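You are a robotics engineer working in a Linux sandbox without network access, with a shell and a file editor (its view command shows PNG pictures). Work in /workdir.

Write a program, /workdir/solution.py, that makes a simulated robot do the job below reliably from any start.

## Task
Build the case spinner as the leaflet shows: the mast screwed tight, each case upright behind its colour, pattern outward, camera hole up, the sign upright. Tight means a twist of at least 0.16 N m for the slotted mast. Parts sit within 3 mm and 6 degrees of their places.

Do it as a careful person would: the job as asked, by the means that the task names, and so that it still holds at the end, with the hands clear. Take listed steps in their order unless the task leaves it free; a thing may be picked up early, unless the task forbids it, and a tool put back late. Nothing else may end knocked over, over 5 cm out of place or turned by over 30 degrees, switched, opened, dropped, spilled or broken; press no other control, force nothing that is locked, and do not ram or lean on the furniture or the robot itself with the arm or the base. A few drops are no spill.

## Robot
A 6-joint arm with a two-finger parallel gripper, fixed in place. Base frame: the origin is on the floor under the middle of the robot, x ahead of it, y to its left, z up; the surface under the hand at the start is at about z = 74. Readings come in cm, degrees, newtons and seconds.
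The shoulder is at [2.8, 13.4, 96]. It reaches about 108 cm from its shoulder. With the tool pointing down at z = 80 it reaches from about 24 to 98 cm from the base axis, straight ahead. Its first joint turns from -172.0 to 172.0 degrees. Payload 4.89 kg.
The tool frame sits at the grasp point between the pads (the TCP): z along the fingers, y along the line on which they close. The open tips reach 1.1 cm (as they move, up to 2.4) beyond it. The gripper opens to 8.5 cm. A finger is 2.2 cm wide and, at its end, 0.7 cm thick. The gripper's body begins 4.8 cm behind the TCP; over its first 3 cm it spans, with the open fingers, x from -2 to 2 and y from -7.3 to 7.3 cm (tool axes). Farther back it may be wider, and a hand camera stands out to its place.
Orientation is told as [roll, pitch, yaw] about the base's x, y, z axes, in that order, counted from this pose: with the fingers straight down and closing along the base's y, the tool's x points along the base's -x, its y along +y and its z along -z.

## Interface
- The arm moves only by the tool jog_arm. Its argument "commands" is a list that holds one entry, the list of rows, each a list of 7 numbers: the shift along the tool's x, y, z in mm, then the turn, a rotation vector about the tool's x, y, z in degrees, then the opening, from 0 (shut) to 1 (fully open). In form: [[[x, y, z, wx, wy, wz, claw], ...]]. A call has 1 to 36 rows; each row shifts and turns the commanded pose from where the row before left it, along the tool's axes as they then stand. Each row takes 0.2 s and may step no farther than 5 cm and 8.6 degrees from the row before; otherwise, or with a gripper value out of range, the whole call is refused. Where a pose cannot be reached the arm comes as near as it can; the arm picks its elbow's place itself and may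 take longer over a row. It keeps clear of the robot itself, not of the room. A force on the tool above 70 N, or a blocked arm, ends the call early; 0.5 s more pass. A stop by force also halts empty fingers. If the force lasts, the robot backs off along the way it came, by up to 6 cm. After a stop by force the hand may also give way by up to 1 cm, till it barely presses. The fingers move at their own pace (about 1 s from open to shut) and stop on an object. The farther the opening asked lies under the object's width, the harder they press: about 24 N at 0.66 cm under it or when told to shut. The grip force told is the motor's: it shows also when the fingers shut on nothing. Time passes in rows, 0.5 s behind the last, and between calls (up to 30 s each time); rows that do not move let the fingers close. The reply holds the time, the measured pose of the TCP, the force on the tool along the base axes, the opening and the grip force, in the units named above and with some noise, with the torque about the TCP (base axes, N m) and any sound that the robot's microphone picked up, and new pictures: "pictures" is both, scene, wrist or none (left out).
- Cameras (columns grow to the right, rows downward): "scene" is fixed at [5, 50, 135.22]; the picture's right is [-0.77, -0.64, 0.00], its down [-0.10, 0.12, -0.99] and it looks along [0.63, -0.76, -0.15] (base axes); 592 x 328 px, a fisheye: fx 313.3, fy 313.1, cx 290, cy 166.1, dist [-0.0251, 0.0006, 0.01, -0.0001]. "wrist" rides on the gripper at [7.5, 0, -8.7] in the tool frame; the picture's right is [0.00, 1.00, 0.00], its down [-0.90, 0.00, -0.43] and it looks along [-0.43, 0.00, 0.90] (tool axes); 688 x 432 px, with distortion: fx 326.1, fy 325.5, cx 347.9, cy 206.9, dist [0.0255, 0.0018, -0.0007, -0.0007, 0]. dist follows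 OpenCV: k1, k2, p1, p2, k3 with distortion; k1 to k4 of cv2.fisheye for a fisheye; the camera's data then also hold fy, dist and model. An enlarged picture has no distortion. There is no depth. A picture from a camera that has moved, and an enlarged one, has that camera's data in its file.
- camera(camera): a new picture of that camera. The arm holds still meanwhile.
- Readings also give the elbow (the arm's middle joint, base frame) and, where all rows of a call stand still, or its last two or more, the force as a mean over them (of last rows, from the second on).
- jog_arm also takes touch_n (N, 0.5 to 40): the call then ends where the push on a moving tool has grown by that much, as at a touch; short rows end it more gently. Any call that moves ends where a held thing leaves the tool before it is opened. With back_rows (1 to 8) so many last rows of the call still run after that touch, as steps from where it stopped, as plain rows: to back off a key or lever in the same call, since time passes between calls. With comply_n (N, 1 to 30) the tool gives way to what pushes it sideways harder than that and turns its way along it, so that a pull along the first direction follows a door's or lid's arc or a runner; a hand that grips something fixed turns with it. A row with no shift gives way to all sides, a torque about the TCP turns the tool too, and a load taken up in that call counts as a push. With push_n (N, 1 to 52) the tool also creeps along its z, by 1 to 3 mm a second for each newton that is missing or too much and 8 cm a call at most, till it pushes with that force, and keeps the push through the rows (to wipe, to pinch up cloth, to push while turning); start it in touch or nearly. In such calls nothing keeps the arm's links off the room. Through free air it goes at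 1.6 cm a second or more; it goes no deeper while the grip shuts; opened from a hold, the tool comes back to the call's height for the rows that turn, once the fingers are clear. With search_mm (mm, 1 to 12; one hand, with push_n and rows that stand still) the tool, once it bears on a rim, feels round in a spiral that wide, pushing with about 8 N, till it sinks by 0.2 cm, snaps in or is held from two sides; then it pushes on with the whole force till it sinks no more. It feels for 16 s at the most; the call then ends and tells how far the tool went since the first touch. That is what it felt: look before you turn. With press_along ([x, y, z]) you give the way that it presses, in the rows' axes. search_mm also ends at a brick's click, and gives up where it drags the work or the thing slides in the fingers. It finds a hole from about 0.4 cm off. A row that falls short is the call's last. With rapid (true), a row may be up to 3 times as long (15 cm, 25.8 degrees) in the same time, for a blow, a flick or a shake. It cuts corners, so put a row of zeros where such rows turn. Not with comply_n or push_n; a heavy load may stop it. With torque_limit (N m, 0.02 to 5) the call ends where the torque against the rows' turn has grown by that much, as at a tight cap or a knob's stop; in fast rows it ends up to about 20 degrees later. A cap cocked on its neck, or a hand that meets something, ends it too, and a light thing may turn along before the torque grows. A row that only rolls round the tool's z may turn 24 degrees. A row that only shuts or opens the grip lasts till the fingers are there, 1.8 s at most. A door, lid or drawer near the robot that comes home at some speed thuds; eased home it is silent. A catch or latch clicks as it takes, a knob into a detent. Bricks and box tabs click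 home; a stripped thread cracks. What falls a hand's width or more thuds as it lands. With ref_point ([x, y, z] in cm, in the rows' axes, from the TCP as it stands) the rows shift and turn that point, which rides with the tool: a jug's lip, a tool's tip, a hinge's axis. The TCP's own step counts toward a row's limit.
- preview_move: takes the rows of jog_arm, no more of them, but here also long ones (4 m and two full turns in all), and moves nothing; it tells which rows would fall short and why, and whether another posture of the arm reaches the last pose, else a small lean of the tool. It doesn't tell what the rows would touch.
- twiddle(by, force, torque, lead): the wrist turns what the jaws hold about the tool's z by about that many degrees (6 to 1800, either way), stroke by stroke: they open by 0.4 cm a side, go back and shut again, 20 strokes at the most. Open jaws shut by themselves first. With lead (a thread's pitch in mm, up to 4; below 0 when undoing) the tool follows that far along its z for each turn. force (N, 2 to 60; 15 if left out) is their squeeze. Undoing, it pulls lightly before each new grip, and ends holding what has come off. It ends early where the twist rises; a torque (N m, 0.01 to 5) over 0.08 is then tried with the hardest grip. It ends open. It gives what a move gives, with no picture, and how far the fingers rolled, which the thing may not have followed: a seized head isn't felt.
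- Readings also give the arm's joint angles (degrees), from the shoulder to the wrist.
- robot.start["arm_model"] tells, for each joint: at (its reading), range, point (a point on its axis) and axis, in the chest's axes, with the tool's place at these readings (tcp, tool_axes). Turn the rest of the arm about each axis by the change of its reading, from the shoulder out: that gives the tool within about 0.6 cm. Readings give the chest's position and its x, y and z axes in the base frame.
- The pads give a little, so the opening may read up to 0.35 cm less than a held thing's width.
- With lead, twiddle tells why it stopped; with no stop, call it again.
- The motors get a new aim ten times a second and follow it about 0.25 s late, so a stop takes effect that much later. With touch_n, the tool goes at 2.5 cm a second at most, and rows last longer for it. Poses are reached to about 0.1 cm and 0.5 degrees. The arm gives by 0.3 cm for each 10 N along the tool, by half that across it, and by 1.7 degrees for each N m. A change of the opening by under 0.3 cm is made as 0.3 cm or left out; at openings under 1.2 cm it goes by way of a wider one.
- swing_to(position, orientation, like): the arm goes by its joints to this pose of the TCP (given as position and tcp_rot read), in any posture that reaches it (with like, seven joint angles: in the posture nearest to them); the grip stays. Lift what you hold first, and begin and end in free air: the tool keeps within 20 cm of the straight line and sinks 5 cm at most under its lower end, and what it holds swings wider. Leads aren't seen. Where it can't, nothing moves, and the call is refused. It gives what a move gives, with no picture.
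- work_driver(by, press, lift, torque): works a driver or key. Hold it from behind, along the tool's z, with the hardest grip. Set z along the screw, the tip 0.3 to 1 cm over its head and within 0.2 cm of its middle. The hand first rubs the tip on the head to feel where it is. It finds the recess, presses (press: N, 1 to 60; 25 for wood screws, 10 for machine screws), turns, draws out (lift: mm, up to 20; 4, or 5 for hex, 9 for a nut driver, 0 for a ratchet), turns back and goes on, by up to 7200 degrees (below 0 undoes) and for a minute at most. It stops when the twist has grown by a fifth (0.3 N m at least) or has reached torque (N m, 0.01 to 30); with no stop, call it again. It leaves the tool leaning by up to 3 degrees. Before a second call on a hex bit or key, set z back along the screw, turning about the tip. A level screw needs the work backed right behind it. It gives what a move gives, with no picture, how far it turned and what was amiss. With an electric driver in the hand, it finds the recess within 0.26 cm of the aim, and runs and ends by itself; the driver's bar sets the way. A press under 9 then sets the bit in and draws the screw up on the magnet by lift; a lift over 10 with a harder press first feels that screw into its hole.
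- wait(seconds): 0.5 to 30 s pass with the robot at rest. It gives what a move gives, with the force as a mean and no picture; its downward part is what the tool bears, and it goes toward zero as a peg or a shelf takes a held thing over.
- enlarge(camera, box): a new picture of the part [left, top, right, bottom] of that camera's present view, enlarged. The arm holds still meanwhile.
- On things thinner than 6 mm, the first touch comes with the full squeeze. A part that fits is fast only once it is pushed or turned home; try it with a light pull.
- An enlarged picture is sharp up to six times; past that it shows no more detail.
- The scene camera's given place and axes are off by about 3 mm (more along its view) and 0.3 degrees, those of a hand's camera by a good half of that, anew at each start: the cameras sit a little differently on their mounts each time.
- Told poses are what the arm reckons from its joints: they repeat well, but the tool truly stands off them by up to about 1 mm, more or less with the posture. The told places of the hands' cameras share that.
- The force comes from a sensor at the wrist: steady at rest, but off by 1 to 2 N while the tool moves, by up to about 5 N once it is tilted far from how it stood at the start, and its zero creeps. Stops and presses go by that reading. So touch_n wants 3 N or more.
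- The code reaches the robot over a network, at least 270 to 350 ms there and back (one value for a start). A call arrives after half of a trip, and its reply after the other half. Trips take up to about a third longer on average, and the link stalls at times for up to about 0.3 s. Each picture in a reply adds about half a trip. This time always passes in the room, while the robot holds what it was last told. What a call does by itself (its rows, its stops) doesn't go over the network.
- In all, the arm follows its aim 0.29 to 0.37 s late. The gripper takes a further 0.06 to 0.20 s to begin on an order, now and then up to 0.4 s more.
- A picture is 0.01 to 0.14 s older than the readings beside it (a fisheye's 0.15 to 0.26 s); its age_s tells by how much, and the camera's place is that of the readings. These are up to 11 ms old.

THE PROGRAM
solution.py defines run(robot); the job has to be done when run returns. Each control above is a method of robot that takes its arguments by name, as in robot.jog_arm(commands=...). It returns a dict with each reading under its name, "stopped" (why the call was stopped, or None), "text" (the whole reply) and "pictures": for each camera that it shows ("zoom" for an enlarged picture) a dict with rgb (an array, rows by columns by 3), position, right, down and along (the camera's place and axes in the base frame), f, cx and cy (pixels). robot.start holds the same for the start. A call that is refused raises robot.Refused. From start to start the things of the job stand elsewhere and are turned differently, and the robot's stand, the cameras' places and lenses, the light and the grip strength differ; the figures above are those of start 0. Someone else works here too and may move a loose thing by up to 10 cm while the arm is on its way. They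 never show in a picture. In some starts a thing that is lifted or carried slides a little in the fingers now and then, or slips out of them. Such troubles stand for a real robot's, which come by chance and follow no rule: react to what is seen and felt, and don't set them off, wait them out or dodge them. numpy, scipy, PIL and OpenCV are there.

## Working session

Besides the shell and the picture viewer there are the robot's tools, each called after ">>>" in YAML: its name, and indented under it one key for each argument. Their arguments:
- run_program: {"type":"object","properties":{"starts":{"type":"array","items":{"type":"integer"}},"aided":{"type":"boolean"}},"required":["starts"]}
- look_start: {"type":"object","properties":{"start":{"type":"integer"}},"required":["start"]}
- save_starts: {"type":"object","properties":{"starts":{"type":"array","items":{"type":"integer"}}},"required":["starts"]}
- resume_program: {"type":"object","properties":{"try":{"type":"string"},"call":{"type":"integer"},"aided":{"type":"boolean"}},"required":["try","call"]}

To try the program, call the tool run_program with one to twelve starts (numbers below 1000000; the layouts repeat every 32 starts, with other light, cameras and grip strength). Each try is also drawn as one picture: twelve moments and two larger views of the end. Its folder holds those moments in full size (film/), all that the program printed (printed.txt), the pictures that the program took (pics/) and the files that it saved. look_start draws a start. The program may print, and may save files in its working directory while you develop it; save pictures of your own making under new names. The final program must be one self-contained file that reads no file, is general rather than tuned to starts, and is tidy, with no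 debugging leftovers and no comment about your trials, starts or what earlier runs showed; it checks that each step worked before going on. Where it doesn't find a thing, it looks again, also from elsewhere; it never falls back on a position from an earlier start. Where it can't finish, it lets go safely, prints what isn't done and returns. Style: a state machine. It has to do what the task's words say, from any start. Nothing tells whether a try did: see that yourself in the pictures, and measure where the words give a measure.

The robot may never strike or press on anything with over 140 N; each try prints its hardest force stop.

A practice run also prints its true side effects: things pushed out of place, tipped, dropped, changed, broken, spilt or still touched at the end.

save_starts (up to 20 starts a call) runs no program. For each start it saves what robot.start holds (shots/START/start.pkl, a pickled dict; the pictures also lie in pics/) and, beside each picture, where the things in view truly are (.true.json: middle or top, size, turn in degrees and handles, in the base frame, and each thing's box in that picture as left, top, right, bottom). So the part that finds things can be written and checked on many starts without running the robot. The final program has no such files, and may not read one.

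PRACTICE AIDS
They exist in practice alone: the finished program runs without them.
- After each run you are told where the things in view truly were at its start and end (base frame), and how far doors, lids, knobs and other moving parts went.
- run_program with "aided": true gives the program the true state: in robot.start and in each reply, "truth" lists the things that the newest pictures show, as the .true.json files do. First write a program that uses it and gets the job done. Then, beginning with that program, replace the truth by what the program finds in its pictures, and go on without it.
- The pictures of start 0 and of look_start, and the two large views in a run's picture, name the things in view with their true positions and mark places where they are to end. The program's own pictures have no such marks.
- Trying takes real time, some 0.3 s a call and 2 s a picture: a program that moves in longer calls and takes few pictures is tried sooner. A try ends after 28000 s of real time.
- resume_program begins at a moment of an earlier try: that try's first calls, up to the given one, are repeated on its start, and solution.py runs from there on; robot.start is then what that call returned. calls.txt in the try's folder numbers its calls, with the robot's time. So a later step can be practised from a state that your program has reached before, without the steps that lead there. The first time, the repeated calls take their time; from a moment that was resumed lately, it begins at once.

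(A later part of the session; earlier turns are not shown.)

```bash
cd /workdir; cat > tmp/tab2.py <<'E'
import json,pickle,sys
for s in range(32):
    d=pickle.load(open(f'shots/{s}/start.pkl','rb'))
    T={}
    for c in ('wrist','scene'):
        for t in json.load(open(f'shots/{s}/pics/000_{c}.true.json'))['things']:
            T[(t['name'],tuple(t['centre']))]=t
    foot=[t for t in T.values() if t['name']=='spinner foot']
    f=foot[0]['centre'] if foot else [0,0,0]
    def r(t): return '(%.1f,%.1f,%.1f|%d,%d)'%(t['centre'][0]-f[0],t['centre'][1]-f[1],t['centre'][2],t['yaw'],t['tilt'])
    print(s,'tcp',[round(x) for x in d['position']],'foot',f[:2], foot[0]['yaw'] if foot else None)
    print('    H',' '.join(r(t) for k,t in sorted(T.items()) if t['name']=='case holder'))
    print('    ',' '.join(t['name'].split()[-1][:4]+r(t) for k,t in sorted(T.items()) if t['name'] in ('slotted mast','small collar','spinner disc','wide bearing ring','shop sign')))
    if s<3 or any(abs(t['centre'][0]-f[0]-11.3)>.15 or t['tilt']!=92 or t['yaw']!=-90 for t in T.values() if t['name'].endswith(' case')): print('    ',' '.join(t['name'].split()[0]+r(t) for k,t in sorted(T.items()) if t['name'].endswith(' case')))
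    oth=set(t['name'] for t in T.values())-{'slotted mast','small collar','spinner disc','wide bearing ring','shop sign','case holder','spinner foot','spinner work mat','leaflet'}
    oth=[o for o in oth if not o.endswith(' case')]
    if oth: print('   other',oth)
E
python3 tmp/tab2.py
```

```text
0 tcp [48, 24, 111] foot [69.5, 16.5] -90.0
    H (-16.8,-37.1,77.0|88,0) (-14.2,-15.3,77.8|-18,0) (-3.5,-20.4,77.8|-54,0) (-2.5,-32.5,77.8|-115,0)
     sign(3.5,-28.0,77.8|-90,0) mast(3.5,-14.0,82.7|-90,0) coll(-7.5,12.9,75.2|137,0) disc(-11.9,29.7,76.1|-76,0) ring(2.1,14.0,75.2|84,0)
     blue(11.3,32.0,82.3|-90,92) green(11.3,-32.0,82.3|-90,92) orange(11.3,20.0,82.3|-90,92) pink(11.3,-20.0,82.3|-90,92)
1 tcp [56, 7, 102] foot [69.5, 11.5] -90.0
    H (-20.2,-15.1,74.9|-105,90) (-15.1,-24.7,77.8|-164,0) (-6.0,-18.5,77.8|117,0) (-4.5,-32.0,77.8|-90,0)
     sign(3.5,-28.0,77.8|-90,0) mast(3.5,-14.0,82.7|-90,0) coll(-8.2,12.2,75.2|9,0) disc(-4.5,28.0,76.1|-70,0) ring(-12.7,2.0,75.2|-30,0)
     blue(11.3,32.0,82.3|-90,92) green(11.3,-32.0,82.3|-90,92) orange(11.3,20.0,82.3|-90,92) pink(11.3,-20.0,82.3|-90,92)
2 tcp [60, -2, 109] foot [74.5, 6.5] -90.0
    H (-20.0,-15.8,74.9|85,90) (-13.3,-31.4,77.8|47,0) (-5.7,-39.9,77.8|-7,0) (-1.4,-28.2,77.8|89,0)
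     sign(3.5,-28.0,77.8|-90,0) mast(2.1,-12.0,76.2|174,88) coll(-4.1,11.4,75.2|-69,0) disc(-11.3,27.2,76.1|115,0) ring(-13.5,2.1,75.2|-158,0)
     blue(11.3,32.0,82.3|-90,92) green(11.3,-32.0,82.3|-90,92) orange(11.3,20.0,82.3|-90,92) pink(11.3,-20.0,82.3|-90,92)
3 tcp [49, -15, 102] foot [64.5, 11.5] -90.0
    H (-19.1,-34.1,77.0|96,0) (-17.5,-19.7,77.0|-79,0) (-11.5,-32.0,77.8|-90,0) (-5.1,-33.0,77.8|41,0)
     sign(3.5,-28.0,77.8|-90,0) mast(3.8,-15.3,76.2|112,88) coll(-9.0,13.4,75.2|58,0) disc(-6.6,29.0,76.1|103,0) ring(-13.8,-8.9,75.2|75,0)
4 tcp [61, 9, 110] foot [64.5, 16.5] -90.0
    H (-12.9,-34.1,77.8|-136,0) (-11.0,-11.9,77.8|-23,0) (-4.1,-21.4,77.8|151,0) (-2.0,-34.7,77.8|-136,0)
     sign(3.5,-28.0,77.8|-90,0) mast(3.5,-14.0,82.7|-90,0) coll(0.5,11.6,75.2|17,0) disc(-6.7,29.4,76.1|-70,0) ring(-14.4,-4.4,75.2|50,0)
5 tcp [38, 29, 103] foot [64.5, 21.5] -90.0
    H (-20.1,-9.0,74.9|-98,90) (-17.7,-21.7,77.0|-79,0) (-13.1,-37.3,77.8|81,0) (-5.3,-34.4,77.8|-112,0)
     sign(3.5,-28.0,77.8|-90,0) mast(3.5,-14.0,82.7|-90,0) coll(-3.5,13.5,75.2|-90,0) disc(-8.3,30.2,76.1|67,0) ring(-13.4,4.8,75.2|77,0)
6 tcp [59, 0, 110] foot [64.5, 1.5] -90.0
    H (-20.0,-24.8,74.9|81,90) (-11.0,-39.1,77.8|-124,0) (-8.1,-20.2,77.8|-38,0) (-0.5,-27.0,77.8|101,0)
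     sign(3.5,-28.0,77.8|-90,0) mast(3.5,-14.0,82.7|-90,0) coll(-3.5,13.5,75.2|-90,0) disc(-4.5,28.0,76.1|-70,0) ring(-12.7,0.3,75.2|-10,0)
7 tcp [42, -41, 101] foot [0, 0] None
    H (58.3,-16.2,77.8|-90,0) (60.4,-31.1,77.8|75,0) (65.0,-12.5,77.8|-90,0) (66.3,-22.7,77.8|8,0)
     sign(73.0,-21.5,77.8|-90,0) mast(73.0,-7.5,82.7|-90,0) coll(62.7,18.4,75.2|-39,0) disc(65.0,34.5,76.1|-70,0) ring(55.5,7.1,75.2|83,0)
     blue(80.8,38.5,82.3|-90,92) green(80.8,-25.5,82.3|-90,92) orange(80.8,26.5,82.3|-90,92) pink(80.8,-13.5,82.3|-90,92)
8 tcp [55, -14, 105] foot [74.5, 11.5] -90.0
    H (-14.8,-28.8,77.8|-172,0) (-13.1,-34.9,77.8|-8,0) (-12.9,-22.7,77.8|-159,0) (-4.5,-32.0,77.8|-90,0)
     sign(3.5,-28.0,77.8|-90,0) mast(3.5,-14.0,82.7|-90,0) coll(-4.5,12.2,75.2|87,0) disc(-4.5,28.0,76.1|-70,0) ring(-11.9,-10.1,75.2|171,0)
9 tcp [55, 19, 110] foot [79.5, 11.5] -90.0
    H (-18.8,-27.9,77.0|-90,0) (-11.7,-28.9,77.8|125,0) (-4.3,-19.0,77.8|-4,0) (-1.5,-34.5,77.8|-58,0)
     sign(3.5,-28.0,77.8|-90,0) mast(3.5,-14.0,82.7|-90,0) coll(0.5,10.9,75.2|79,0) disc(-6.7,29.5,76.1|55,0) ring(-13.1,3.0,75.2|175,0)
10 tcp [53, 21, 110] foot [74.5, 6.5] -90.0
    H (-19.9,3.9,77.0|-90,0) (-19.3,-15.0,77.0|-106,0) (-12.4,-29.1,77.8|-116,0) (-4.5,-32.0,77.8|-90,0)
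     sign(3.5,-28.0,77.8|-90,0) mast(3.5,-14.0,82.7|-90,0) coll(-3.5,13.5,75.2|-90,0) disc(-9.5,29.7,76.1|20,0) ring(-14.4,8.9,75.2|-137,0)
11 tcp [56, -1, 104] foot [59.5, 6.5] -90.0
    H (-12.2,-14.3,77.8|85,0) (-6.7,-14.8,77.8|76,0) (-6.5,-32.3,77.8|-15,0) (10.0,-38.9,77.8|0,0)
     sign(3.5,-28.0,77.8|-90,0) mast(3.5,-14.0,82.7|-90,0) coll(-2.0,12.2,75.2|2,0) disc(-8.1,30.4,76.1|-111,0) ring(-13.4,0.5,75.2|-58,0)
12 tcp [52, -33, 102] foot [0, 0] None
    H (45.6,8.6,77.0|-89,0) (46.0,-8.8,77.0|88,0) (50.0,24.8,77.8|90,0) (61.1,-14.8,77.8|5,0)
     sign(68.0,-11.5,77.8|-90,0) mast(68.0,2.5,82.7|-90,0) coll(61.0,30.0,75.2|-90,0) disc(60.0,44.5,76.1|-70,0) ring(52.4,13.2,75.2|-112,0)
     blue(75.8,48.5,82.3|-90,92) green(75.8,-15.5,82.3|-90,92) orange(75.8,36.5,82.3|-90,92) pink(75.8,-3.5,82.3|-90,92)
13 tcp [54, 10, 103] foot [64.5, 16.5] -90.0
    H (-18.0,-3.7,77.5|44,8) (-12.5,-15.9,77.8|12,0) (-8.9,-37.0,77.8|121,0) (-0.9,-28.4,77.8|92,0)
     sign(3.5,-28.0,77.8|-90,0) mast(3.5,-14.0,82.7|-90,0) coll(-2.5,12.1,75.2|43,0) disc(-6.1,30.2,76.1|-107,0) ring(-14.0,11.3,75.2|57,0)
14 tcp [59, -1, 101] foot [64.5, 11.5] -90.0
    H (-15.2,-33.7,77.8|-25,0) (-13.7,-44.1,74.9|6,90) (-1.9,-15.9,77.8|75,0) (-1.1,-26.7,77.8|-62,0)
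     sign(3.5,-28.0,77.8|-90,0) mast(3.5,-14.0,82.7|-90,0) coll(-3.5,13.5,75.2|-90,0) disc(-4.5,28.0,76.1|-70,0) ring(14.1,2.7,75.2|131,0)
15 tcp [55, 33, 111] foot [0, 0] None
    H (54.2,-30.4,74.9|-94,90) (66.3,-12.9,77.8|-84,0) (70.0,-25.5,77.8|-90,0) (72.2,-14.7,77.8|105,0)
     sign(78.0,-21.5,77.8|-90,0) mast(78.0,-7.5,82.7|-90,0) coll(71.0,20.0,75.2|-90,0) disc(68.5,37.4,76.1|112,0) ring(61.5,16.2,75.2|72,0)
     blue(85.8,38.5,82.3|-90,92) green(85.8,-25.5,82.3|-90,92) orange(85.8,26.5,82.3|-90,92) pink(85.8,-13.5,82.3|-90,92)
16 tcp [47, -15, 103] foot [0, 0] None
    H (64.3,-0.6,77.8|0,0) (69.2,-26.5,77.8|-127,0) (75.0,-20.5,77.8|-90,0) (76.6,-9.3,77.8|-75,0)
     sign(83.0,-16.5,77.8|-90,0) mast(83.0,-2.5,82.7|-90,0) coll(76.0,23.8,75.2|-179,0) disc(75.0,39.5,76.1|-70,0) ring(67.0,21.7,75.2|-57,0)
     blue(90.8,43.5,82.3|-90,92) green(90.8,-20.5,82.3|-90,92) orange(90.8,31.5,82.3|-90,92) pink(90.8,-8.5,82.3|-90,92)
17 tcp [63, -3, 100] foot [69.5, 1.5] -90.0
    H (-15.1,4.3,77.8|153,0) (-14.6,-25.2,77.8|-2,0) (-10.3,-36.4,77.8|-104,0) (-1.4,-25.0,77.8|-100,0)
     sign(3.5,-28.0,77.8|-90,0) mast(3.5,-14.0,82.7|-90,0) coll(-3.5,13.5,75.2|-90,0) disc(-4.5,28.0,76.1|-70,0) ring(15.4,1.9,75.2|-79,0)
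18 tcp [43, -41, 108] foot [0, 0] None
    H (50.0,-6.4,77.0|97,0) (55.1,-29.9,77.8|-149,0) (62.8,-12.2,77.8|134,0) (67.3,-24.4,77.8|-86,0)
     sign(73.0,-26.5,77.8|-90,0) mast(73.0,-12.5,82.7|-90,0) coll(66.0,15.0,75.2|-90,0) disc(65.0,29.5,76.1|-70,0) ring(55.2,8.1,75.2|90,0)
     blue(80.8,33.5,82.3|-90,92) green(80.8,-30.5,82.3|-90,92) orange(80.8,21.5,82.3|-90,92) pink(80.8,-18.5,82.3|-90,92)
19 tcp [46, 42, 106] foot [0, 0] None
    H (60.3,-1.9,77.8|-36,0) (60.5,-23.3,77.8|1,0) (60.7,-14.3,77.8|-27,0) (70.0,-20.5,77.8|-90,0)
     sign(78.0,-16.5,77.8|-90,0) mast(78.0,-2.5,82.7|-90,0) coll(71.0,25.0,75.2|-90,0) disc(68.3,41.7,76.1|41,0) ring(87.7,6.8,75.2|176,0)
     blue(85.8,43.5,82.3|-90,92) green(85.8,-20.5,82.3|-90,92) orange(85.8,31.5,82.3|-90,92) pink(85.8,-8.5,82.3|-90,92)
20 tcp [55, 9, 107] foot [79.5, 16.5] -90.0
    H (-14.4,-37.4,77.8|-87,0) (-9.5,-30.2,77.8|-81,0) (-3.1,-14.0,77.8|-112,0) (-2.7,-30.7,77.8|-96,0)
     sign(3.5,-28.0,77.8|-90,0) mast(3.5,-14.0,82.7|-90,0) disc(-4.5,28.0,76.1|-70,0) ring(-13.4,1.4,75.2|152,0)
21 tcp [37, -24, 100] foot [0, 0] None
    H (49.5,-15.6,77.8|-65,0) (53.0,1.3,77.8|-27,0) (60.6,-18.3,77.8|-11,0) (60.7,-6.6,77.8|-22,0)
     sign(68.0,-11.5,77.8|-90,0) mast(67.3,4.5,76.2|30,88) coll(61.0,30.0,75.2|-90,0) disc(60.0,44.5,76.1|-70,0) ring(51.9,24.6,75.2|30,0)
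     blue(75.8,48.5,82.3|-90,92) green(75.8,-15.5,82.3|-90,92) orange(75.8,36.5,82.3|-90,92) pink(75.8,-3.5,82.3|-90,92)
22 tcp [52, 20, 107] foot [64.5, 21.5] -90.0
    H (-18.6,-30.5,77.0|-66,0) (-14.1,-16.1,77.8|77,0) (-5.4,-20.7,77.8|90,0) (-1.9,-32.6,77.8|-86,0)
     sign(3.5,-28.0,77.8|-90,0) mast(3.5,-14.0,82.7|-90,0) coll(-3.5,13.5,75.2|-90,0) disc(-11.0,28.9,76.1|83,0) ring(-14.4,2.8,75.2|60,0)
23 tcp [56, 5, 105] foot [69.5, 1.5] -90.0
    H (-15.2,-18.5,77.8|93,0) (-11.5,-19.0,77.8|-90,0) (-4.9,-29.2,77.8|39,0) (12.9,-38.6,77.8|-180,0)
     sign(3.5,-28.0,77.8|-90,0) mast(3.5,-14.0,82.7|-90,0) coll(-3.5,12.5,75.2|-22,0) disc(-4.5,28.0,76.1|-70,0) ring(-14.4,8.2,75.2|33,0)
24 tcp [56, 1, 108] foot [74.5, 1.5] -90.0
    H (-18.8,-25.3,77.0|108,0) (-14.0,-36.6,77.8|108,0) (-3.8,-28.0,77.8|114,0) (17.3,-41.9,77.0|-157,0)
     sign(3.5,-28.0,77.8|-90,0) mast(3.5,-14.0,82.7|-90,0) coll(-3.5,13.5,75.2|-90,0) disc(-11.5,30.6,76.1|68,0) ring(-14.0,-3.7,75.2|-95,0)
25 tcp [56, -4, 104] foot [79.5, 11.5] -90.0
    H (-15.4,-9.7,77.8|-7,0) (-14.3,-35.5,77.8|5,0) (-1.6,-28.0,77.8|-79,0) (8.0,-38.5,77.8|1,0)
     sign(3.5,-28.0,77.8|-90,0) mast(3.5,-14.0,82.7|-90,0) coll(-3.5,13.5,75.2|-90,0) disc(-4.5,28.0,76.1|-70,0) ring(-13.7,-2.1,75.2|-94,0)
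26 tcp [35, 49, 99] foot [0, 0] None
    H (46.7,0.8,77.0|-97,0) (49.6,18.4,77.8|-162,0) (58.2,-7.2,77.8|178,0) (60.0,-15.5,77.8|-90,0)
     sign(68.0,-11.5,77.8|-90,0) mast(68.1,0.4,76.2|-45,88) coll(61.0,30.0,75.2|-90,0) disc(60.0,44.5,76.1|-70,0) ring(53.5,30.0,75.2|-90,0)
     blue(75.8,48.5,82.3|-90,92) green(75.8,-15.5,82.3|-90,92) orange(75.8,36.5,82.3|-90,92) pink(75.8,-3.5,82.3|-90,92)
27 tcp [46, 1, 101] foot [64.5, 16.5] -90.0
    H (-19.5,-10.6,74.9|90,90) (-18.7,-26.3,74.9|89,90) (-7.3,-15.9,77.8|143,0) (-1.2,-34.9,77.8|-74,0)
     sign(3.5,-28.0,77.8|-90,0) mast(3.5,-14.0,82.7|-90,0) coll(-7.3,11.4,75.2|-40,0) disc(-7.6,28.8,76.1|-169,0) ring(-14.1,5.2,75.2|60,0)
28 tcp [51, 26, 108] foot [74.5, 16.5] -90.0
    H (-20.1,-1.3,75.1|53,96) (-18.8,-16.1,77.0|88,0) (-8.1,-12.5,77.8|-165,0) (-1.3,-30.4,77.8|-122,0)
     sign(3.5,-28.0,77.8|-90,0) mast(1.1,-13.7,76.2|139,88) coll(-6.9,11.0,75.2|95,0) disc(-9.9,26.3,76.1|180,0) ring(-14.1,8.9,75.2|-4,0)
29 tcp [34, -33, 101] foot [0, 0] None
    H (45.7,-37.8,74.9|108,90) (46.1,-22.8,77.0|109,0) (56.3,-6.8,77.8|156,0) (62.2,-26.1,77.8|-145,0)
     sign(68.0,-21.5,77.8|-90,0) mast(69.6,-6.4,76.2|-3,88) coll(64.9,19.5,75.2|-180,0) disc(53.3,32.8,76.1|-173,0) ring(51.2,17.6,75.2|175,0)
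     blue(75.8,38.5,82.3|-90,92) green(75.8,-25.5,82.3|-90,92) orange(75.8,26.5,82.3|-90,92) pink(75.8,-13.5,82.3|-90,92)
30 tcp [58, -13, 110] foot [59.5, 11.5] -90.0
    H (-11.9,-21.3,77.8|-123,0) (-8.0,-45.8,77.0|12,0) (-4.5,-32.0,77.8|-90,0) (13.2,-39.0,77.8|-3,0)
     sign(3.5,-28.0,77.8|-90,0) mast(3.5,-14.0,82.7|-90,0) coll(-3.5,13.5,75.2|-90,0) disc(-4.5,28.0,76.1|-70,0) ring(-13.4,-1.9,75.2|-149,0)
31 tcp [29, 39, 104] foot [0, 0] None
    H (51.0,13.5,77.0|-90,0) (54.5,-13.2,77.8|-75,0) (60.6,-15.6,77.8|-74,0) (69.8,-14.5,77.8|-81,0)
     sign(73.0,-11.5,77.8|-90,0) mast(73.0,2.5,82.7|-90,0) coll(64.4,30.1,75.2|-74,0) disc(58.3,47.2,76.1|165,0) ring(56.7,23.0,75.2|-148,0)
     blue(80.8,48.5,82.3|-90,92) green(80.8,-15.5,82.3|-90,92) orange(80.8,36.5,82.3|-90,92) pink(80.8,-3.5,82.3|-90,92)
```

```bash
cd /workdir; cat > tmp/mont.py <<'E'
import pickle,cv2,numpy as np
for k in range(2):
    ims=[]
    for s in range(16*k,16*k+16):
        d=pickle.load(open(f'shots/{s}/start.pkl','rb'))
        im=cv2.resize(d['pictures']['wrist']['rgb'][:,:,::-1].copy(),(480,301),interpolation=cv2.INTER_AREA)
        cv2.putText(im,str(s),(5,20),0,0.7,(0,255,255),2)
        ims.append(im)
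    cv2.imwrite(f'tmp/m{k}.png',np.vstack([np.hstack(ims[i*4:i*4+4]) for i in range(4)]))
E
python3 tmp/mont.py
```

```text
(no output)
```

View /workdir/tmp/m0.png

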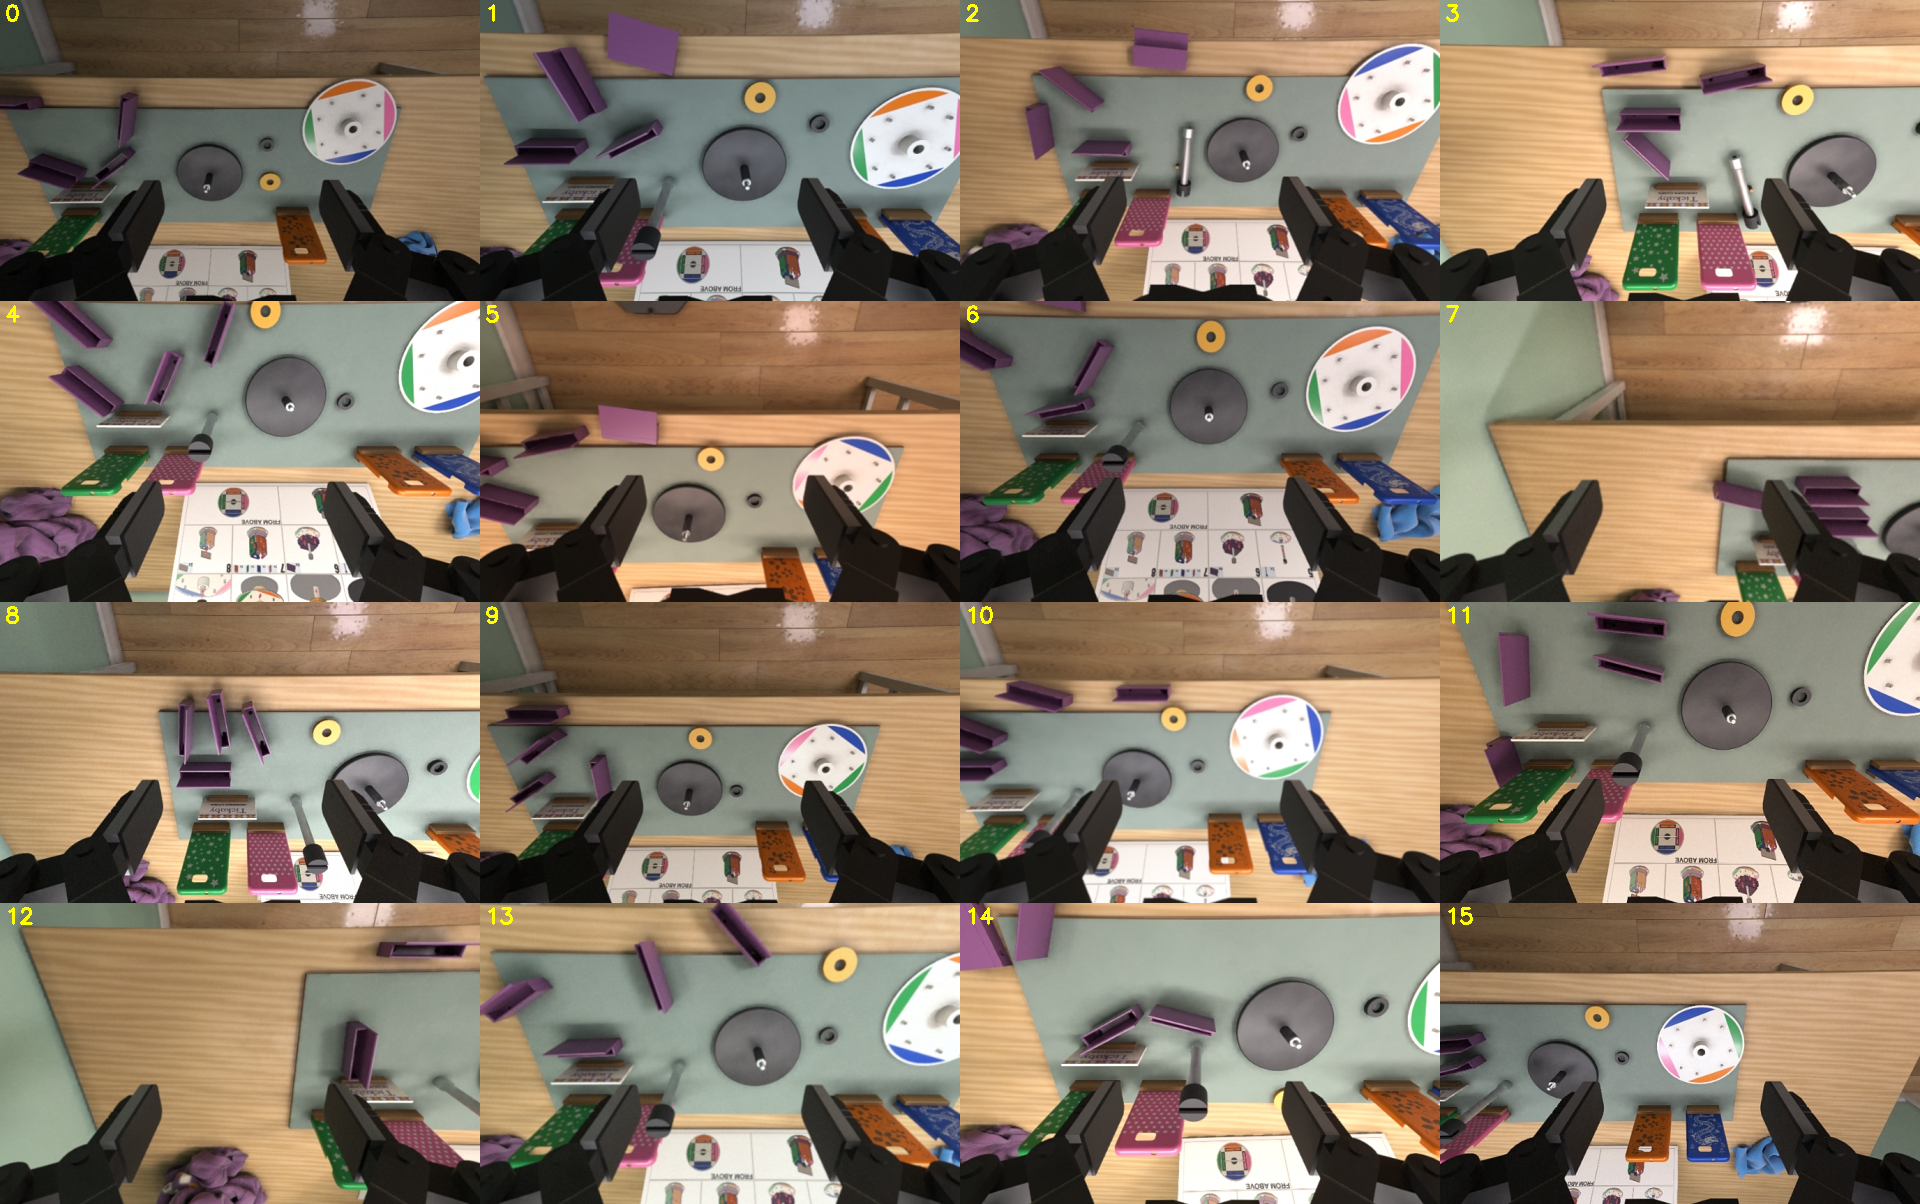

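```bash
cd /workdir; mkdir -p dev; cat > dev/base.py <<'E'
import math, time, pickle
import numpy as np, cv2
from scipy.spatial.transform import Rotation as Rot
R0 = np.diag([-1.0, 1.0, -1.0])
def rpy(r, p, y):
    return Rot.from_euler('xyz', [r, p, y], degrees=True).as_matrix() @ R0
def to_rpy(R):
    return Rot.from_matrix(R @ R0.T).as_euler('xyz', degrees=True)
class Arm:
    def __init__(s, robot):
        s.r = robot; s.last = robot.start; s.claw = 1.0; s.n = 0
    @property
    def p(s): return np.array(s.last['position'], float)
    @property
    def R(s): return rpy(*s.last['tcp_rot'])
    def rows(s, p, R, claw=None, step=4.5, turn=8.0, p0=None, Ra=None):
        p0 = s.p if p0 is None else p0; Ra = s.R if Ra is None else Ra
        claw = s.claw if claw is None else claw
        d = np.array(p, float) - p0
        w = Rot.from_matrix(Ra.T @ R).as_rotvec()
        n = max(1, math.ceil(np.linalg.norm(d) / step), math.ceil(np.degrees(np.linalg.norm(w)) / turn))
        out = []
        for i in range(n):
            Ri = Ra @ Rot.from_rotvec(w * i / n).as_matrix()
            out.append([*(Ri.T @ d * 10 / n), *np.degrees(w / n), claw])
        return [[float(v) for v in r] for r in out]
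    def jog(s, rows, **k):
        k.setdefault('pictures', 'none')
        for i in range(0, len(rows), 36):
            s.last = s.r.jog_arm(commands=[rows[i:i + 36]], **k)
        s.claw = rows[-1][6]
        return s.last
    def go(s, p, R=None, claw=None, step=4.5, turn=8.0, **k):
        R = s.R if R is None else R
        return s.jog(s.rows(p, R, claw, step, turn), **k)
    def grip(s, claw):
        return s.jog([[0, 0, 0, 0, 0, 0, claw]])
    def save(s, name, rep):
        pickle.dump(rep, open(name + '.pkl', 'wb'))
    def cam_to(s, c, R):
        s.go(np.array(c) - R @ np.array([7.5, 0, -8.7]), R)
def truth(rep, name):
    return [t for t in rep['truth'] if t['name'] == name]
E
cat > dev/e1.py <<'E'
def run(robot):
    a = Arm(robot)
    print(robot.start['truth'])
    a.go([55, 16.5, 110], rpy(0,0,0))
    print(a.last['text'])
    a.cam_to([66, 16.5, 112], rpy(0,-38,0))
    print(a.last['text'])
    r = robot.camera(camera='wrist'); print(r['text']); print(r.keys())
    for box in ([150,40,540,300],[150,40,350,170],[340,40,540,170],[150,160,350,290],[340,160,540,290]):
        r = robot.enlarge(camera='wrist', box=box); print(r['text'])
        p = r['pictures']['zoom']; print({k:(v if k!='rgb' else v.shape) for k,v in p.items()})
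E
cat dev/base.py dev/e1.py > solution.py
```

```text
(no output)
```

>>> run_program:
  starts: [4]
  aided: true

```text
start 4: the program ran to its end; ended at 7 s after 8 calls; force stops 0; side effects: none; picture: runs/004_start4/film.png
truly, at the start (base frame, cm): wide bearing ring middle [50.1, 12.1, 75.2], turned 50.0 degrees; small collar middle [65.0, 28.1, 75.2], turned 17.0 degrees; case holder middle [53.5, 4.6, 77.8], turned -23.0 degrees; orange flower case middle [75.8, 36.5, 82.3], turned -90.0 degrees; case holder middle [51.6, -17.6, 77.8], turned -136.0 degrees; green star case middle [75.8, -15.5, 82.3], turned -90.0 degrees; case holder middle [60.4, -4.9, 77.8], turned 151.0 degrees; blue dragon case middle [75.8, 48.5, 82.3], turned -90.0 degrees; case holder middle [62.5, -18.2, 77.8], turned -136.0 degrees; pink dotted case middle [75.8, -3.5, 82.3], turned -90.0 degrees; spinner disc middle [57.8, 45.9, 76.1], turned -70.0 degrees; shop sign middle [68.0, -11.5, 77.8], turned -90.0 degrees; slotted mast middle [68.0, 2.5, 82.7], turned -90.0 degrees; spinner foot middle [64.5, 16.5, 78.4], turned -90.0 degrees; spinner work mat middle [64.5, 16.5, 75.6], turned -90.0 degrees; leaflet middle [94.0, 16.5, 87.3], turned -90.0 degrees
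truly, at the end (base frame, cm): wide bearing ring middle [50.1, 12.1, 75.2], turned 50.0 degrees; small collar middle [65.0, 28.1, 75.2], turned 17.0 degrees; case holder middle [53.5, 4.6, 77.8], turned -23.0 degrees; orange flower case middle [75.8, 36.5, 82.3], turned -90.0 degrees; case holder middle [51.6, -17.6, 77.8], turned -136.0 degrees; green star case middle [75.8, -15.5, 82.3], turned -90.0 degrees; case holder middle [60.4, -4.9, 77.8], turned 151.0 degrees; blue dragon case middle [75.8, 48.5, 82.3], turned -90.0 degrees; case holder middle [62.5, -18.2, 77.8], turned -136.0 degrees; pink dotted case middle [75.8, -3.5, 82.3], turned -90.0 degrees; spinner disc middle [57.8, 45.9, 76.1], turned -70.0 degrees; shop sign middle [68.0, -11.5, 77.8], turned -90.0 degrees; slotted mast middle [68.0, 2.5, 82.7], turned -90.0 degrees; leaflet middle [94.0, 16.5, 87.3], turned -90.0 degrees; spinner foot middle [64.5, 16.5, 78.4], turned -90.0 degrees; black dummy phone middle [92.3, 21.1, 143.5], turned -92.0 degrees
e': [94.0, 16.5, 87.3], 'size': [42.0, 19.3, 26.5], 'yaw': -90.0, 'tilt': 0, 'foot_top_z': [74.0, 100.5]}]
time: 1.4
position: [55.01, 16.48, 110.01]
tcp_rot: [-0.1, -0.1, 0.0]
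wrist_force: [-0.2, 0.6, -0.1]
wrist_torque: [-0.06, -0.02, 0.02]
width: 8.52
grasp_force: 0.0
joint angles: [3.6, 1.3, 0.0, 95.0, 96.4, 90.1, 3.6]
elbow: [6.91, 0.81, 138.51]
joints allow a turn about the tool's z of: [170.0, -170.0]
chest position: [-0.02, -0.0, 96.0]
chest axes: [[1.0, 0.0001, 0.0], [-0.0001, 1.0, 0.0], [0.0, 0.0, 1.0]]
time: 3.5
position: [77.2, 16.45, 109.8]
tcp_rot: [0.1, -37.7, 0.0]
wrist_force: [-0.6, -0.3, -0.4]
wrist_torque: [-0.02, -0.1, 0.02]
width: 8.52
grasp_force: 0.1
joint angles: [3.1, 17.2, 0.0, 93.4, 148.2, 91.8, 2.5]
elbow: [18.5, 1.4, 136.6]
joints allow a turn about the tool's z of: [170.0, -170.0]
chest position: [-0.02, -0.0, 96.0]
chest axes: [[1.0, 0.0, 0.0], [0.0, 1.0, 0.0], [0.0, 0.0, 1.0]]
taken
dict_keys(['stopped', 'text', 'taken', 'truth', 'pictures'])
1.67 times; it has an f, cx and cy of its own
{'position': array([ 65.89,  16.53, 112.06]), 'right': array([-0.0019,  1.    ,  0.0023]), 'down': array([ 0.4464, -0.0012,  0.8949]), 'along': array([ 0.8949,  0.0027, -0.4464]), 'f': 545.3, 'cx': 348.2, 'cy': 277.2, 'age_s': 0.027, 'rgb': (433, 688, 3)}
3.35 times; it has an f, cx and cy of its own
{'position': array([ 65.89,  16.53, 112.06]), 'right': array([-0.0019,  1.    ,  0.0023]), 'down': array([ 0.4464, -0.0011,  0.8949]), 'along': array([ 0.8949,  0.0027, -0.4464]), 'f': 1091.6, 'cx': 667.9, 'cy': 555.2, 'age_s': 0.022, 'rgb': (433, 688, 3)}
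3.35 times; it has an f, cx and cy of its own
{'position': array([ 65.89,  16.53, 112.06]), 'right': array([-0.0019,  1.    ,  0.0023]), 'down': array([ 0.4464, -0.0011,  0.8949]), 'along': array([ 0.8949,  0.0027, -0.4464]), 'f': 1092.3, 'cx': 38.0, 'cy': 555.6, 'age_s': 0.031, 'rgb': (433, 688, 3)}
3.33 times; it has an f, cx and cy of its own
{'position': array([ 65.89,  16.53, 112.06]), 'right': array([-0.0019,  1.    ,  0.0023]), 'down': array([ 0.4465, -0.0011,  0.8948]), 'along': array([ 0.8948,  0.0027, -0.4465]), 'f': 1086.1, 'cx': 666.4, 'cy': 156.1, 'age_s': 0.04, 'rgb': (433, 688, 3)}
3.33 times; it has an f, cx and cy of its own
{'position': array([ 65.89,  16.53, 112.06]), 'right': array([-0.0019,  1.    ,  0.0023]), 'down': array([ 0.4465, -0.0011,  0.8948]), 'along': array([ 0.8948,  0.0027, -0.4465]), 'f': 1086.1, 'cx': 39.6, 'cy': 156.1, 'age_s': 0.039, 'rgb': (433, 688, 3)}
```

```bash
cd /workdir; ls -R runs/004_start4; cat runs/004_start4/calls.txt; cd runs/004_start4/pics; python3 -c "
import cv2,glob,numpy as np
f=sorted(glob.glob('*.png')); print(f)
z=[cv2.imread(x)[::-1,::-1] for x in f if 'zoom' in x]
cv2.imwrite('/workdir/tmp/a.png',np.vstack([np.hstack([z[4],z[3]]),np.hstack([z[2],z[1]])]))
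cv2.imwrite('/workdir/tmp/b.png',z[0])
"
```

```text
runs/004_start4:
calls.txt
film
film.png
pics
printed.txt
solution.py

runs/004_start4/film:
00_0s.png
01_0s.png
02_0s.png
03_5s.png
04_5s.png
05_5s.png
06_5s.png
07_5s.png
08_5s.png
09_7s.png
10_7s.png
11_7s.png

runs/004_start4/pics:
000_scene.json
000_scene.png
000_wrist.json
000_wrist.png
003_wrist.json
003_wrist.png
004_zoom.json
004_zoom.png
005_zoom.json
005_zoom.png
006_zoom.json
006_zoom.png
008_zoom.json
008_zoom.png
009_zoom.json
009_zoom.png
1 1.4 s jog_arm
2 3.5 s jog_arm
3 3.8 s camera
4 4.3 s enlarge
5 4.8 s enlarge
6 5.4 s enlarge
7 5.9 s enlarge
8 6.4 s enlarge
['000_scene.png', '000_wrist.png', '003_wrist.png', '004_zoom.png', '005_zoom.png', '006_zoom.png', '008_zoom.png', '009_zoom.png']
```

View /workdir/tmp/a.png

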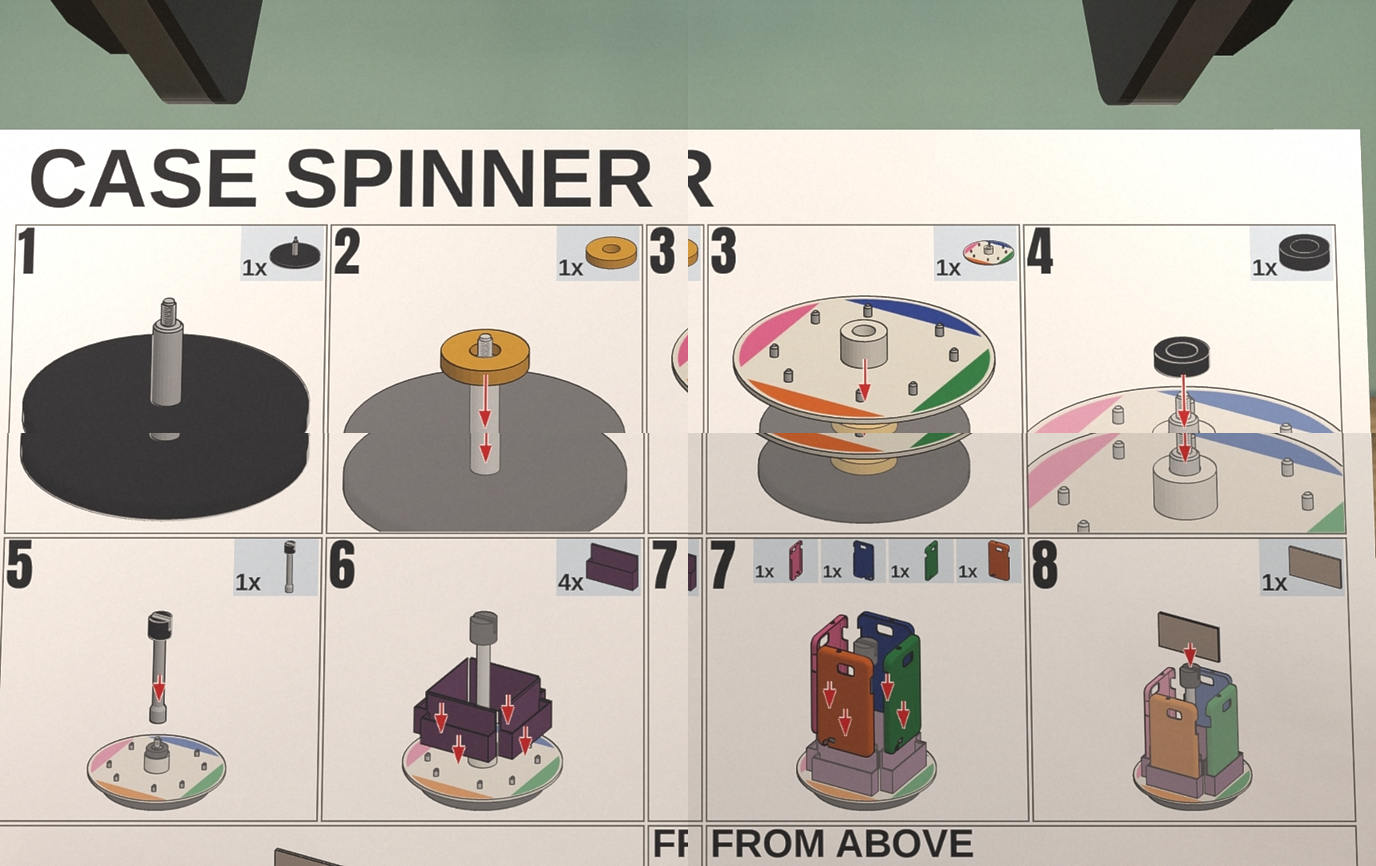

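View /workdir/runs/004_start4/film.png

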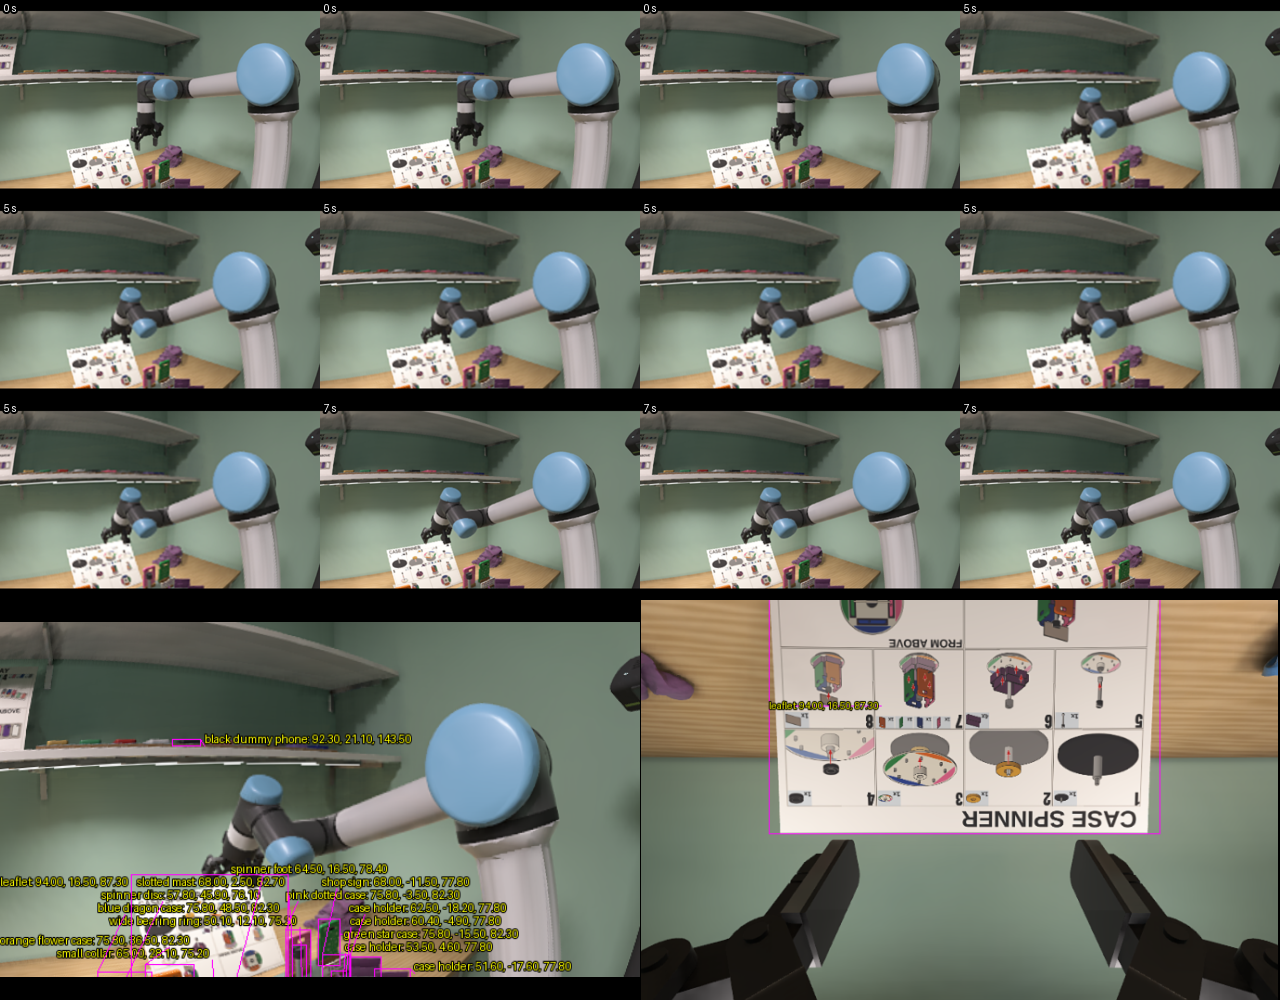

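```bash
cd /workdir; cat >> dev/base.py <<'E'
CAM = np.array([7.5, 0, -8.7])
def project(pic, P):
    d = np.atleast_2d(P) - pic['position']
    x = d @ pic['right']; y = d @ pic['down']; z = d @ pic['along']
    return np.stack([pic['cx'] + pic['f'] * x / z, pic['cy'] + pic.get('fy', pic['f']) * y / z], -1)
def look_at(a, P, dist, tilt, yaw):
    "camera looks at P from dist, its axis tilt degrees from straight down, heading yaw"
    R = rpy(0, -(tilt - 25.5), yaw)
    along = R @ np.array([-0.43, 0, 0.903])
    a.cam_to(np.array(P) - along * dist, R)
def zoom(a, P, w, name):
    R = a.R
    pic = dict(position=a.p + R @ CAM, right=R @ [0, 1, 0], down=R @ [-0.903, 0, -0.43], along=R @ [-0.43, 0, 0.903], f=326., cx=348., cy=207.)
    u, v = project(pic, P)[0]
    h = w * 432 / 688
    u = min(max(u, w / 2), 688 - w / 2); v = min(max(v, h / 2), 432 - h / 2)
    r = a.r.enlarge(camera='wrist', box=[int(u - w / 2), int(v - h / 2), int(u + w / 2), int(v + h / 2)])
    pickle.dump(r, open(name + '.pkl', 'wb'))
    return r
E
cat > dev/e1.py <<'E'
def run(robot):
    a = Arm(robot)
    a.go([55, 16.5, 110], rpy(0,0,0))
    look_at(a, [88,16.5,80], 36, 45, 0)
    zoom(a, [88,26,79], 160, 'leaf1'); zoom(a, [88,7,79], 160, 'leaf2'); zoom(a, [92,21,85], 115, 'leaf3'); zoom(a, [92,11,85], 115, 'leaf4')
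    look_at(a, [64.5,16.5,78], 28, 55, 0)
    zoom(a, [64.5,16.5,78], 220, 'foot1'); zoom(a, [64.5,16.5,80], 115, 'foot2'); zoom(a, [65,28.1,75], 115, 'collar1')
    look_at(a, [50.1,12.1,75], 24, 30, 0)
    zoom(a, [50.1,12.1,75], 115, 'ring1')
    look_at(a, [57.8,45.9,75], 30, 0, 0)
    zoom(a, [57.8,45.9,75], 350, 'disc1'); zoom(a, [57.8,45.9,76], 115, 'disc2')
    look_at(a, [57.8,45.9,75], 30, 55, 0)
    zoom(a, [57.8,45.9,75], 250, 'disc3'); zoom(a, [57.8,45.9,76], 115, 'disc4')
    look_at(a, [75.8,36.5,83], 32, 55, 0)
    zoom(a, [75.8,36.5,83], 260, 'case1'); zoom(a, [75.8,48.5,83], 260, 'case2')
    look_at(a, [75.8,36.5,89], 25, 0, 0)
    zoom(a, [75.8,36.5,89], 160, 'case3')
    a.go(a.p+[0,0,5])
    look_at(a, [68,2.5,83], 35, 55, 0)
    zoom(a, [68,2.5,83], 260, 'mast1'); zoom(a, [68,2.5,76], 115, 'mast2'); zoom(a, [68,2.5,89], 115, 'mast3'); zoom(a, [68,-11.5,78], 160, 'sign1')
    look_at(a, [53.5,4.6,78], 25, 0, -23)
    zoom(a, [53.5,4.6,78], 230, 'hold1')
    look_at(a, [53.5,4.6,78], 25, 45, 67)
    zoom(a, [53.5,4.6,78], 200, 'hold2')
    look_at(a, [53.5,4.6,78], 25, 45, -23)
    zoom(a, [53.5,4.6,78], 200, 'hold3')
    a.go(a.p+[0,0,8])
    look_at(a, [53.5,4.6,78], 30, 15, -113)
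    zoom(a, [53.5,4.6,78], 160, 'hold4')
E
cat dev/base.py dev/e1.py > solution.py
cat > tmp/sheet.py <<'E'
import sys,pickle,cv2,numpy as np
d=sys.argv[1]; out=sys.argv[2]; names=sys.argv[3:]
ims=[]
for n in names:
    r=pickle.load(open(f'{d}/{n}.pkl','rb'))
    p=list(r['pictures'].values())[-1] if 'pictures' in r else r
    im=np.zeros((440,700,3),np.uint8); x=p['rgb'][::-1,::-1,::-1][:440,:700]; im[:x.shape[0],:x.shape[1]]=x
    cv2.putText(im,n,(5,20),0,0.7,(0,255,255),2); ims.append(im)
while len(ims)%2: ims.append(ims[0]*0)
cv2.imwrite(out,np.vstack([np.hstack(ims[i:i+2]) for i in range(0,len(ims),2)]))
E
```

```text
(no output)
```

>>> run_program:
  starts: [4]
  aided: true

```text
start 4: the program ran to its end; ended at 50 s after 38 calls; force stops 0; side effects: none; picture: runs/005_start4/film.png
truly, at the start (base frame, cm): wide bearing ring middle [50.1, 12.1, 75.2], turned 50.0 degrees; small collar middle [65.0, 28.1, 75.2], turned 17.0 degrees; case holder middle [53.5, 4.6, 77.8], turned -23.0 degrees; orange flower case middle [75.8, 36.5, 82.3], turned -90.0 degrees; case holder middle [51.6, -17.6, 77.8], turned -136.0 degrees; green star case middle [75.8, -15.5, 82.3], turned -90.0 degrees; case holder middle [60.4, -4.9, 77.8], turned 151.0 degrees; blue dragon case middle [75.8, 48.5, 82.3], turned -90.0 degrees; case holder middle [62.5, -18.2, 77.8], turned -136.0 degrees; pink dotted case middle [75.8, -3.5, 82.3], turned -90.0 degrees; spinner disc middle [57.8, 45.9, 76.1], turned -70.0 degrees; shop sign middle [68.0, -11.5, 77.8], turned -90.0 degrees; slotted mast middle [68.0, 2.5, 82.7], turned -90.0 degrees; spinner foot middle [64.5, 16.5, 78.4], turned -90.0 degrees; spinner work mat middle [64.5, 16.5,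 75.6], turned -90.0 degrees; leaflet middle [94.0, 16.5, 87.3], turned -90.0 degrees
truly, at the end (base frame, cm): wide bearing ring middle [50.1, 12.1, 75.2], turned 50.0 degrees; small collar middle [65.0, 28.1, 75.2], turned 17.0 degrees; case holder middle [53.5, 4.6, 77.8], turned -23.0 degrees; orange flower case middle [75.8, 36.5, 82.3], turned -90.0 degrees; case holder middle [51.6, -17.6, 77.8], turned -136.0 degrees; green star case middle [75.8, -15.5, 82.3], turned -90.0 degrees; case holder middle [60.4, -4.9, 77.8], turned 151.0 degrees; blue dragon case middle [75.8, 48.5, 82.3], turned -90.0 degrees; case holder middle [62.5, -18.2, 77.8], turned -136.0 degrees; pink dotted case middle [75.8, -3.5, 82.3], turned -90.0 degrees; spinner disc middle [57.8, 45.9, 76.1], turned -70.0 degrees; shop sign middle [68.0, -11.5, 77.8], turned -90.0 degrees; slotted mast middle [68.0, 2.5, 82.7], turned -90.0 degrees; spinner foot middle [64.5, 16.5, 78.4], turned -90.0 degrees; spinner work mat middle [64.5, 16.5, 75.6], turned -90.0 degrees; leaflet middle [94.0, 16.5, 87.3], turned -90.0 degrees
```

```bash
cd /workdir; ls runs/005_start4; python3 tmp/sheet.py runs/005_start4 tmp/a.png leaf1 leaf2 leaf3 leaf4 foot1 foot2;  python3 tmp/sheet.py runs/005_start4 tmp/b.png collar1 ring1 disc1 disc2 disc3 disc4; python3 tmp/sheet.py runs/005_start4 tmp/c.png case1 case2 case3 mast1 mast2 mast3;  python3 tmp/sheet.py runs/005_start4 tmp/d.png sign1 hold1 hold2 hold3 hold4
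```

```text
calls.txt
case1.pkl
case2.pkl
case3.pkl
collar1.pkl
disc1.pkl
disc2.pkl
disc3.pkl
disc4.pkl
film
film.png
foot1.pkl
foot2.pkl
hold1.pkl
hold2.pkl
hold3.pkl
hold4.pkl
leaf1.pkl
leaf2.pkl
leaf3.pkl
leaf4.pkl
mast1.pkl
mast2.pkl
mast3.pkl
pics
printed.txt
ring1.pkl
sign1.pkl
solution.py
```

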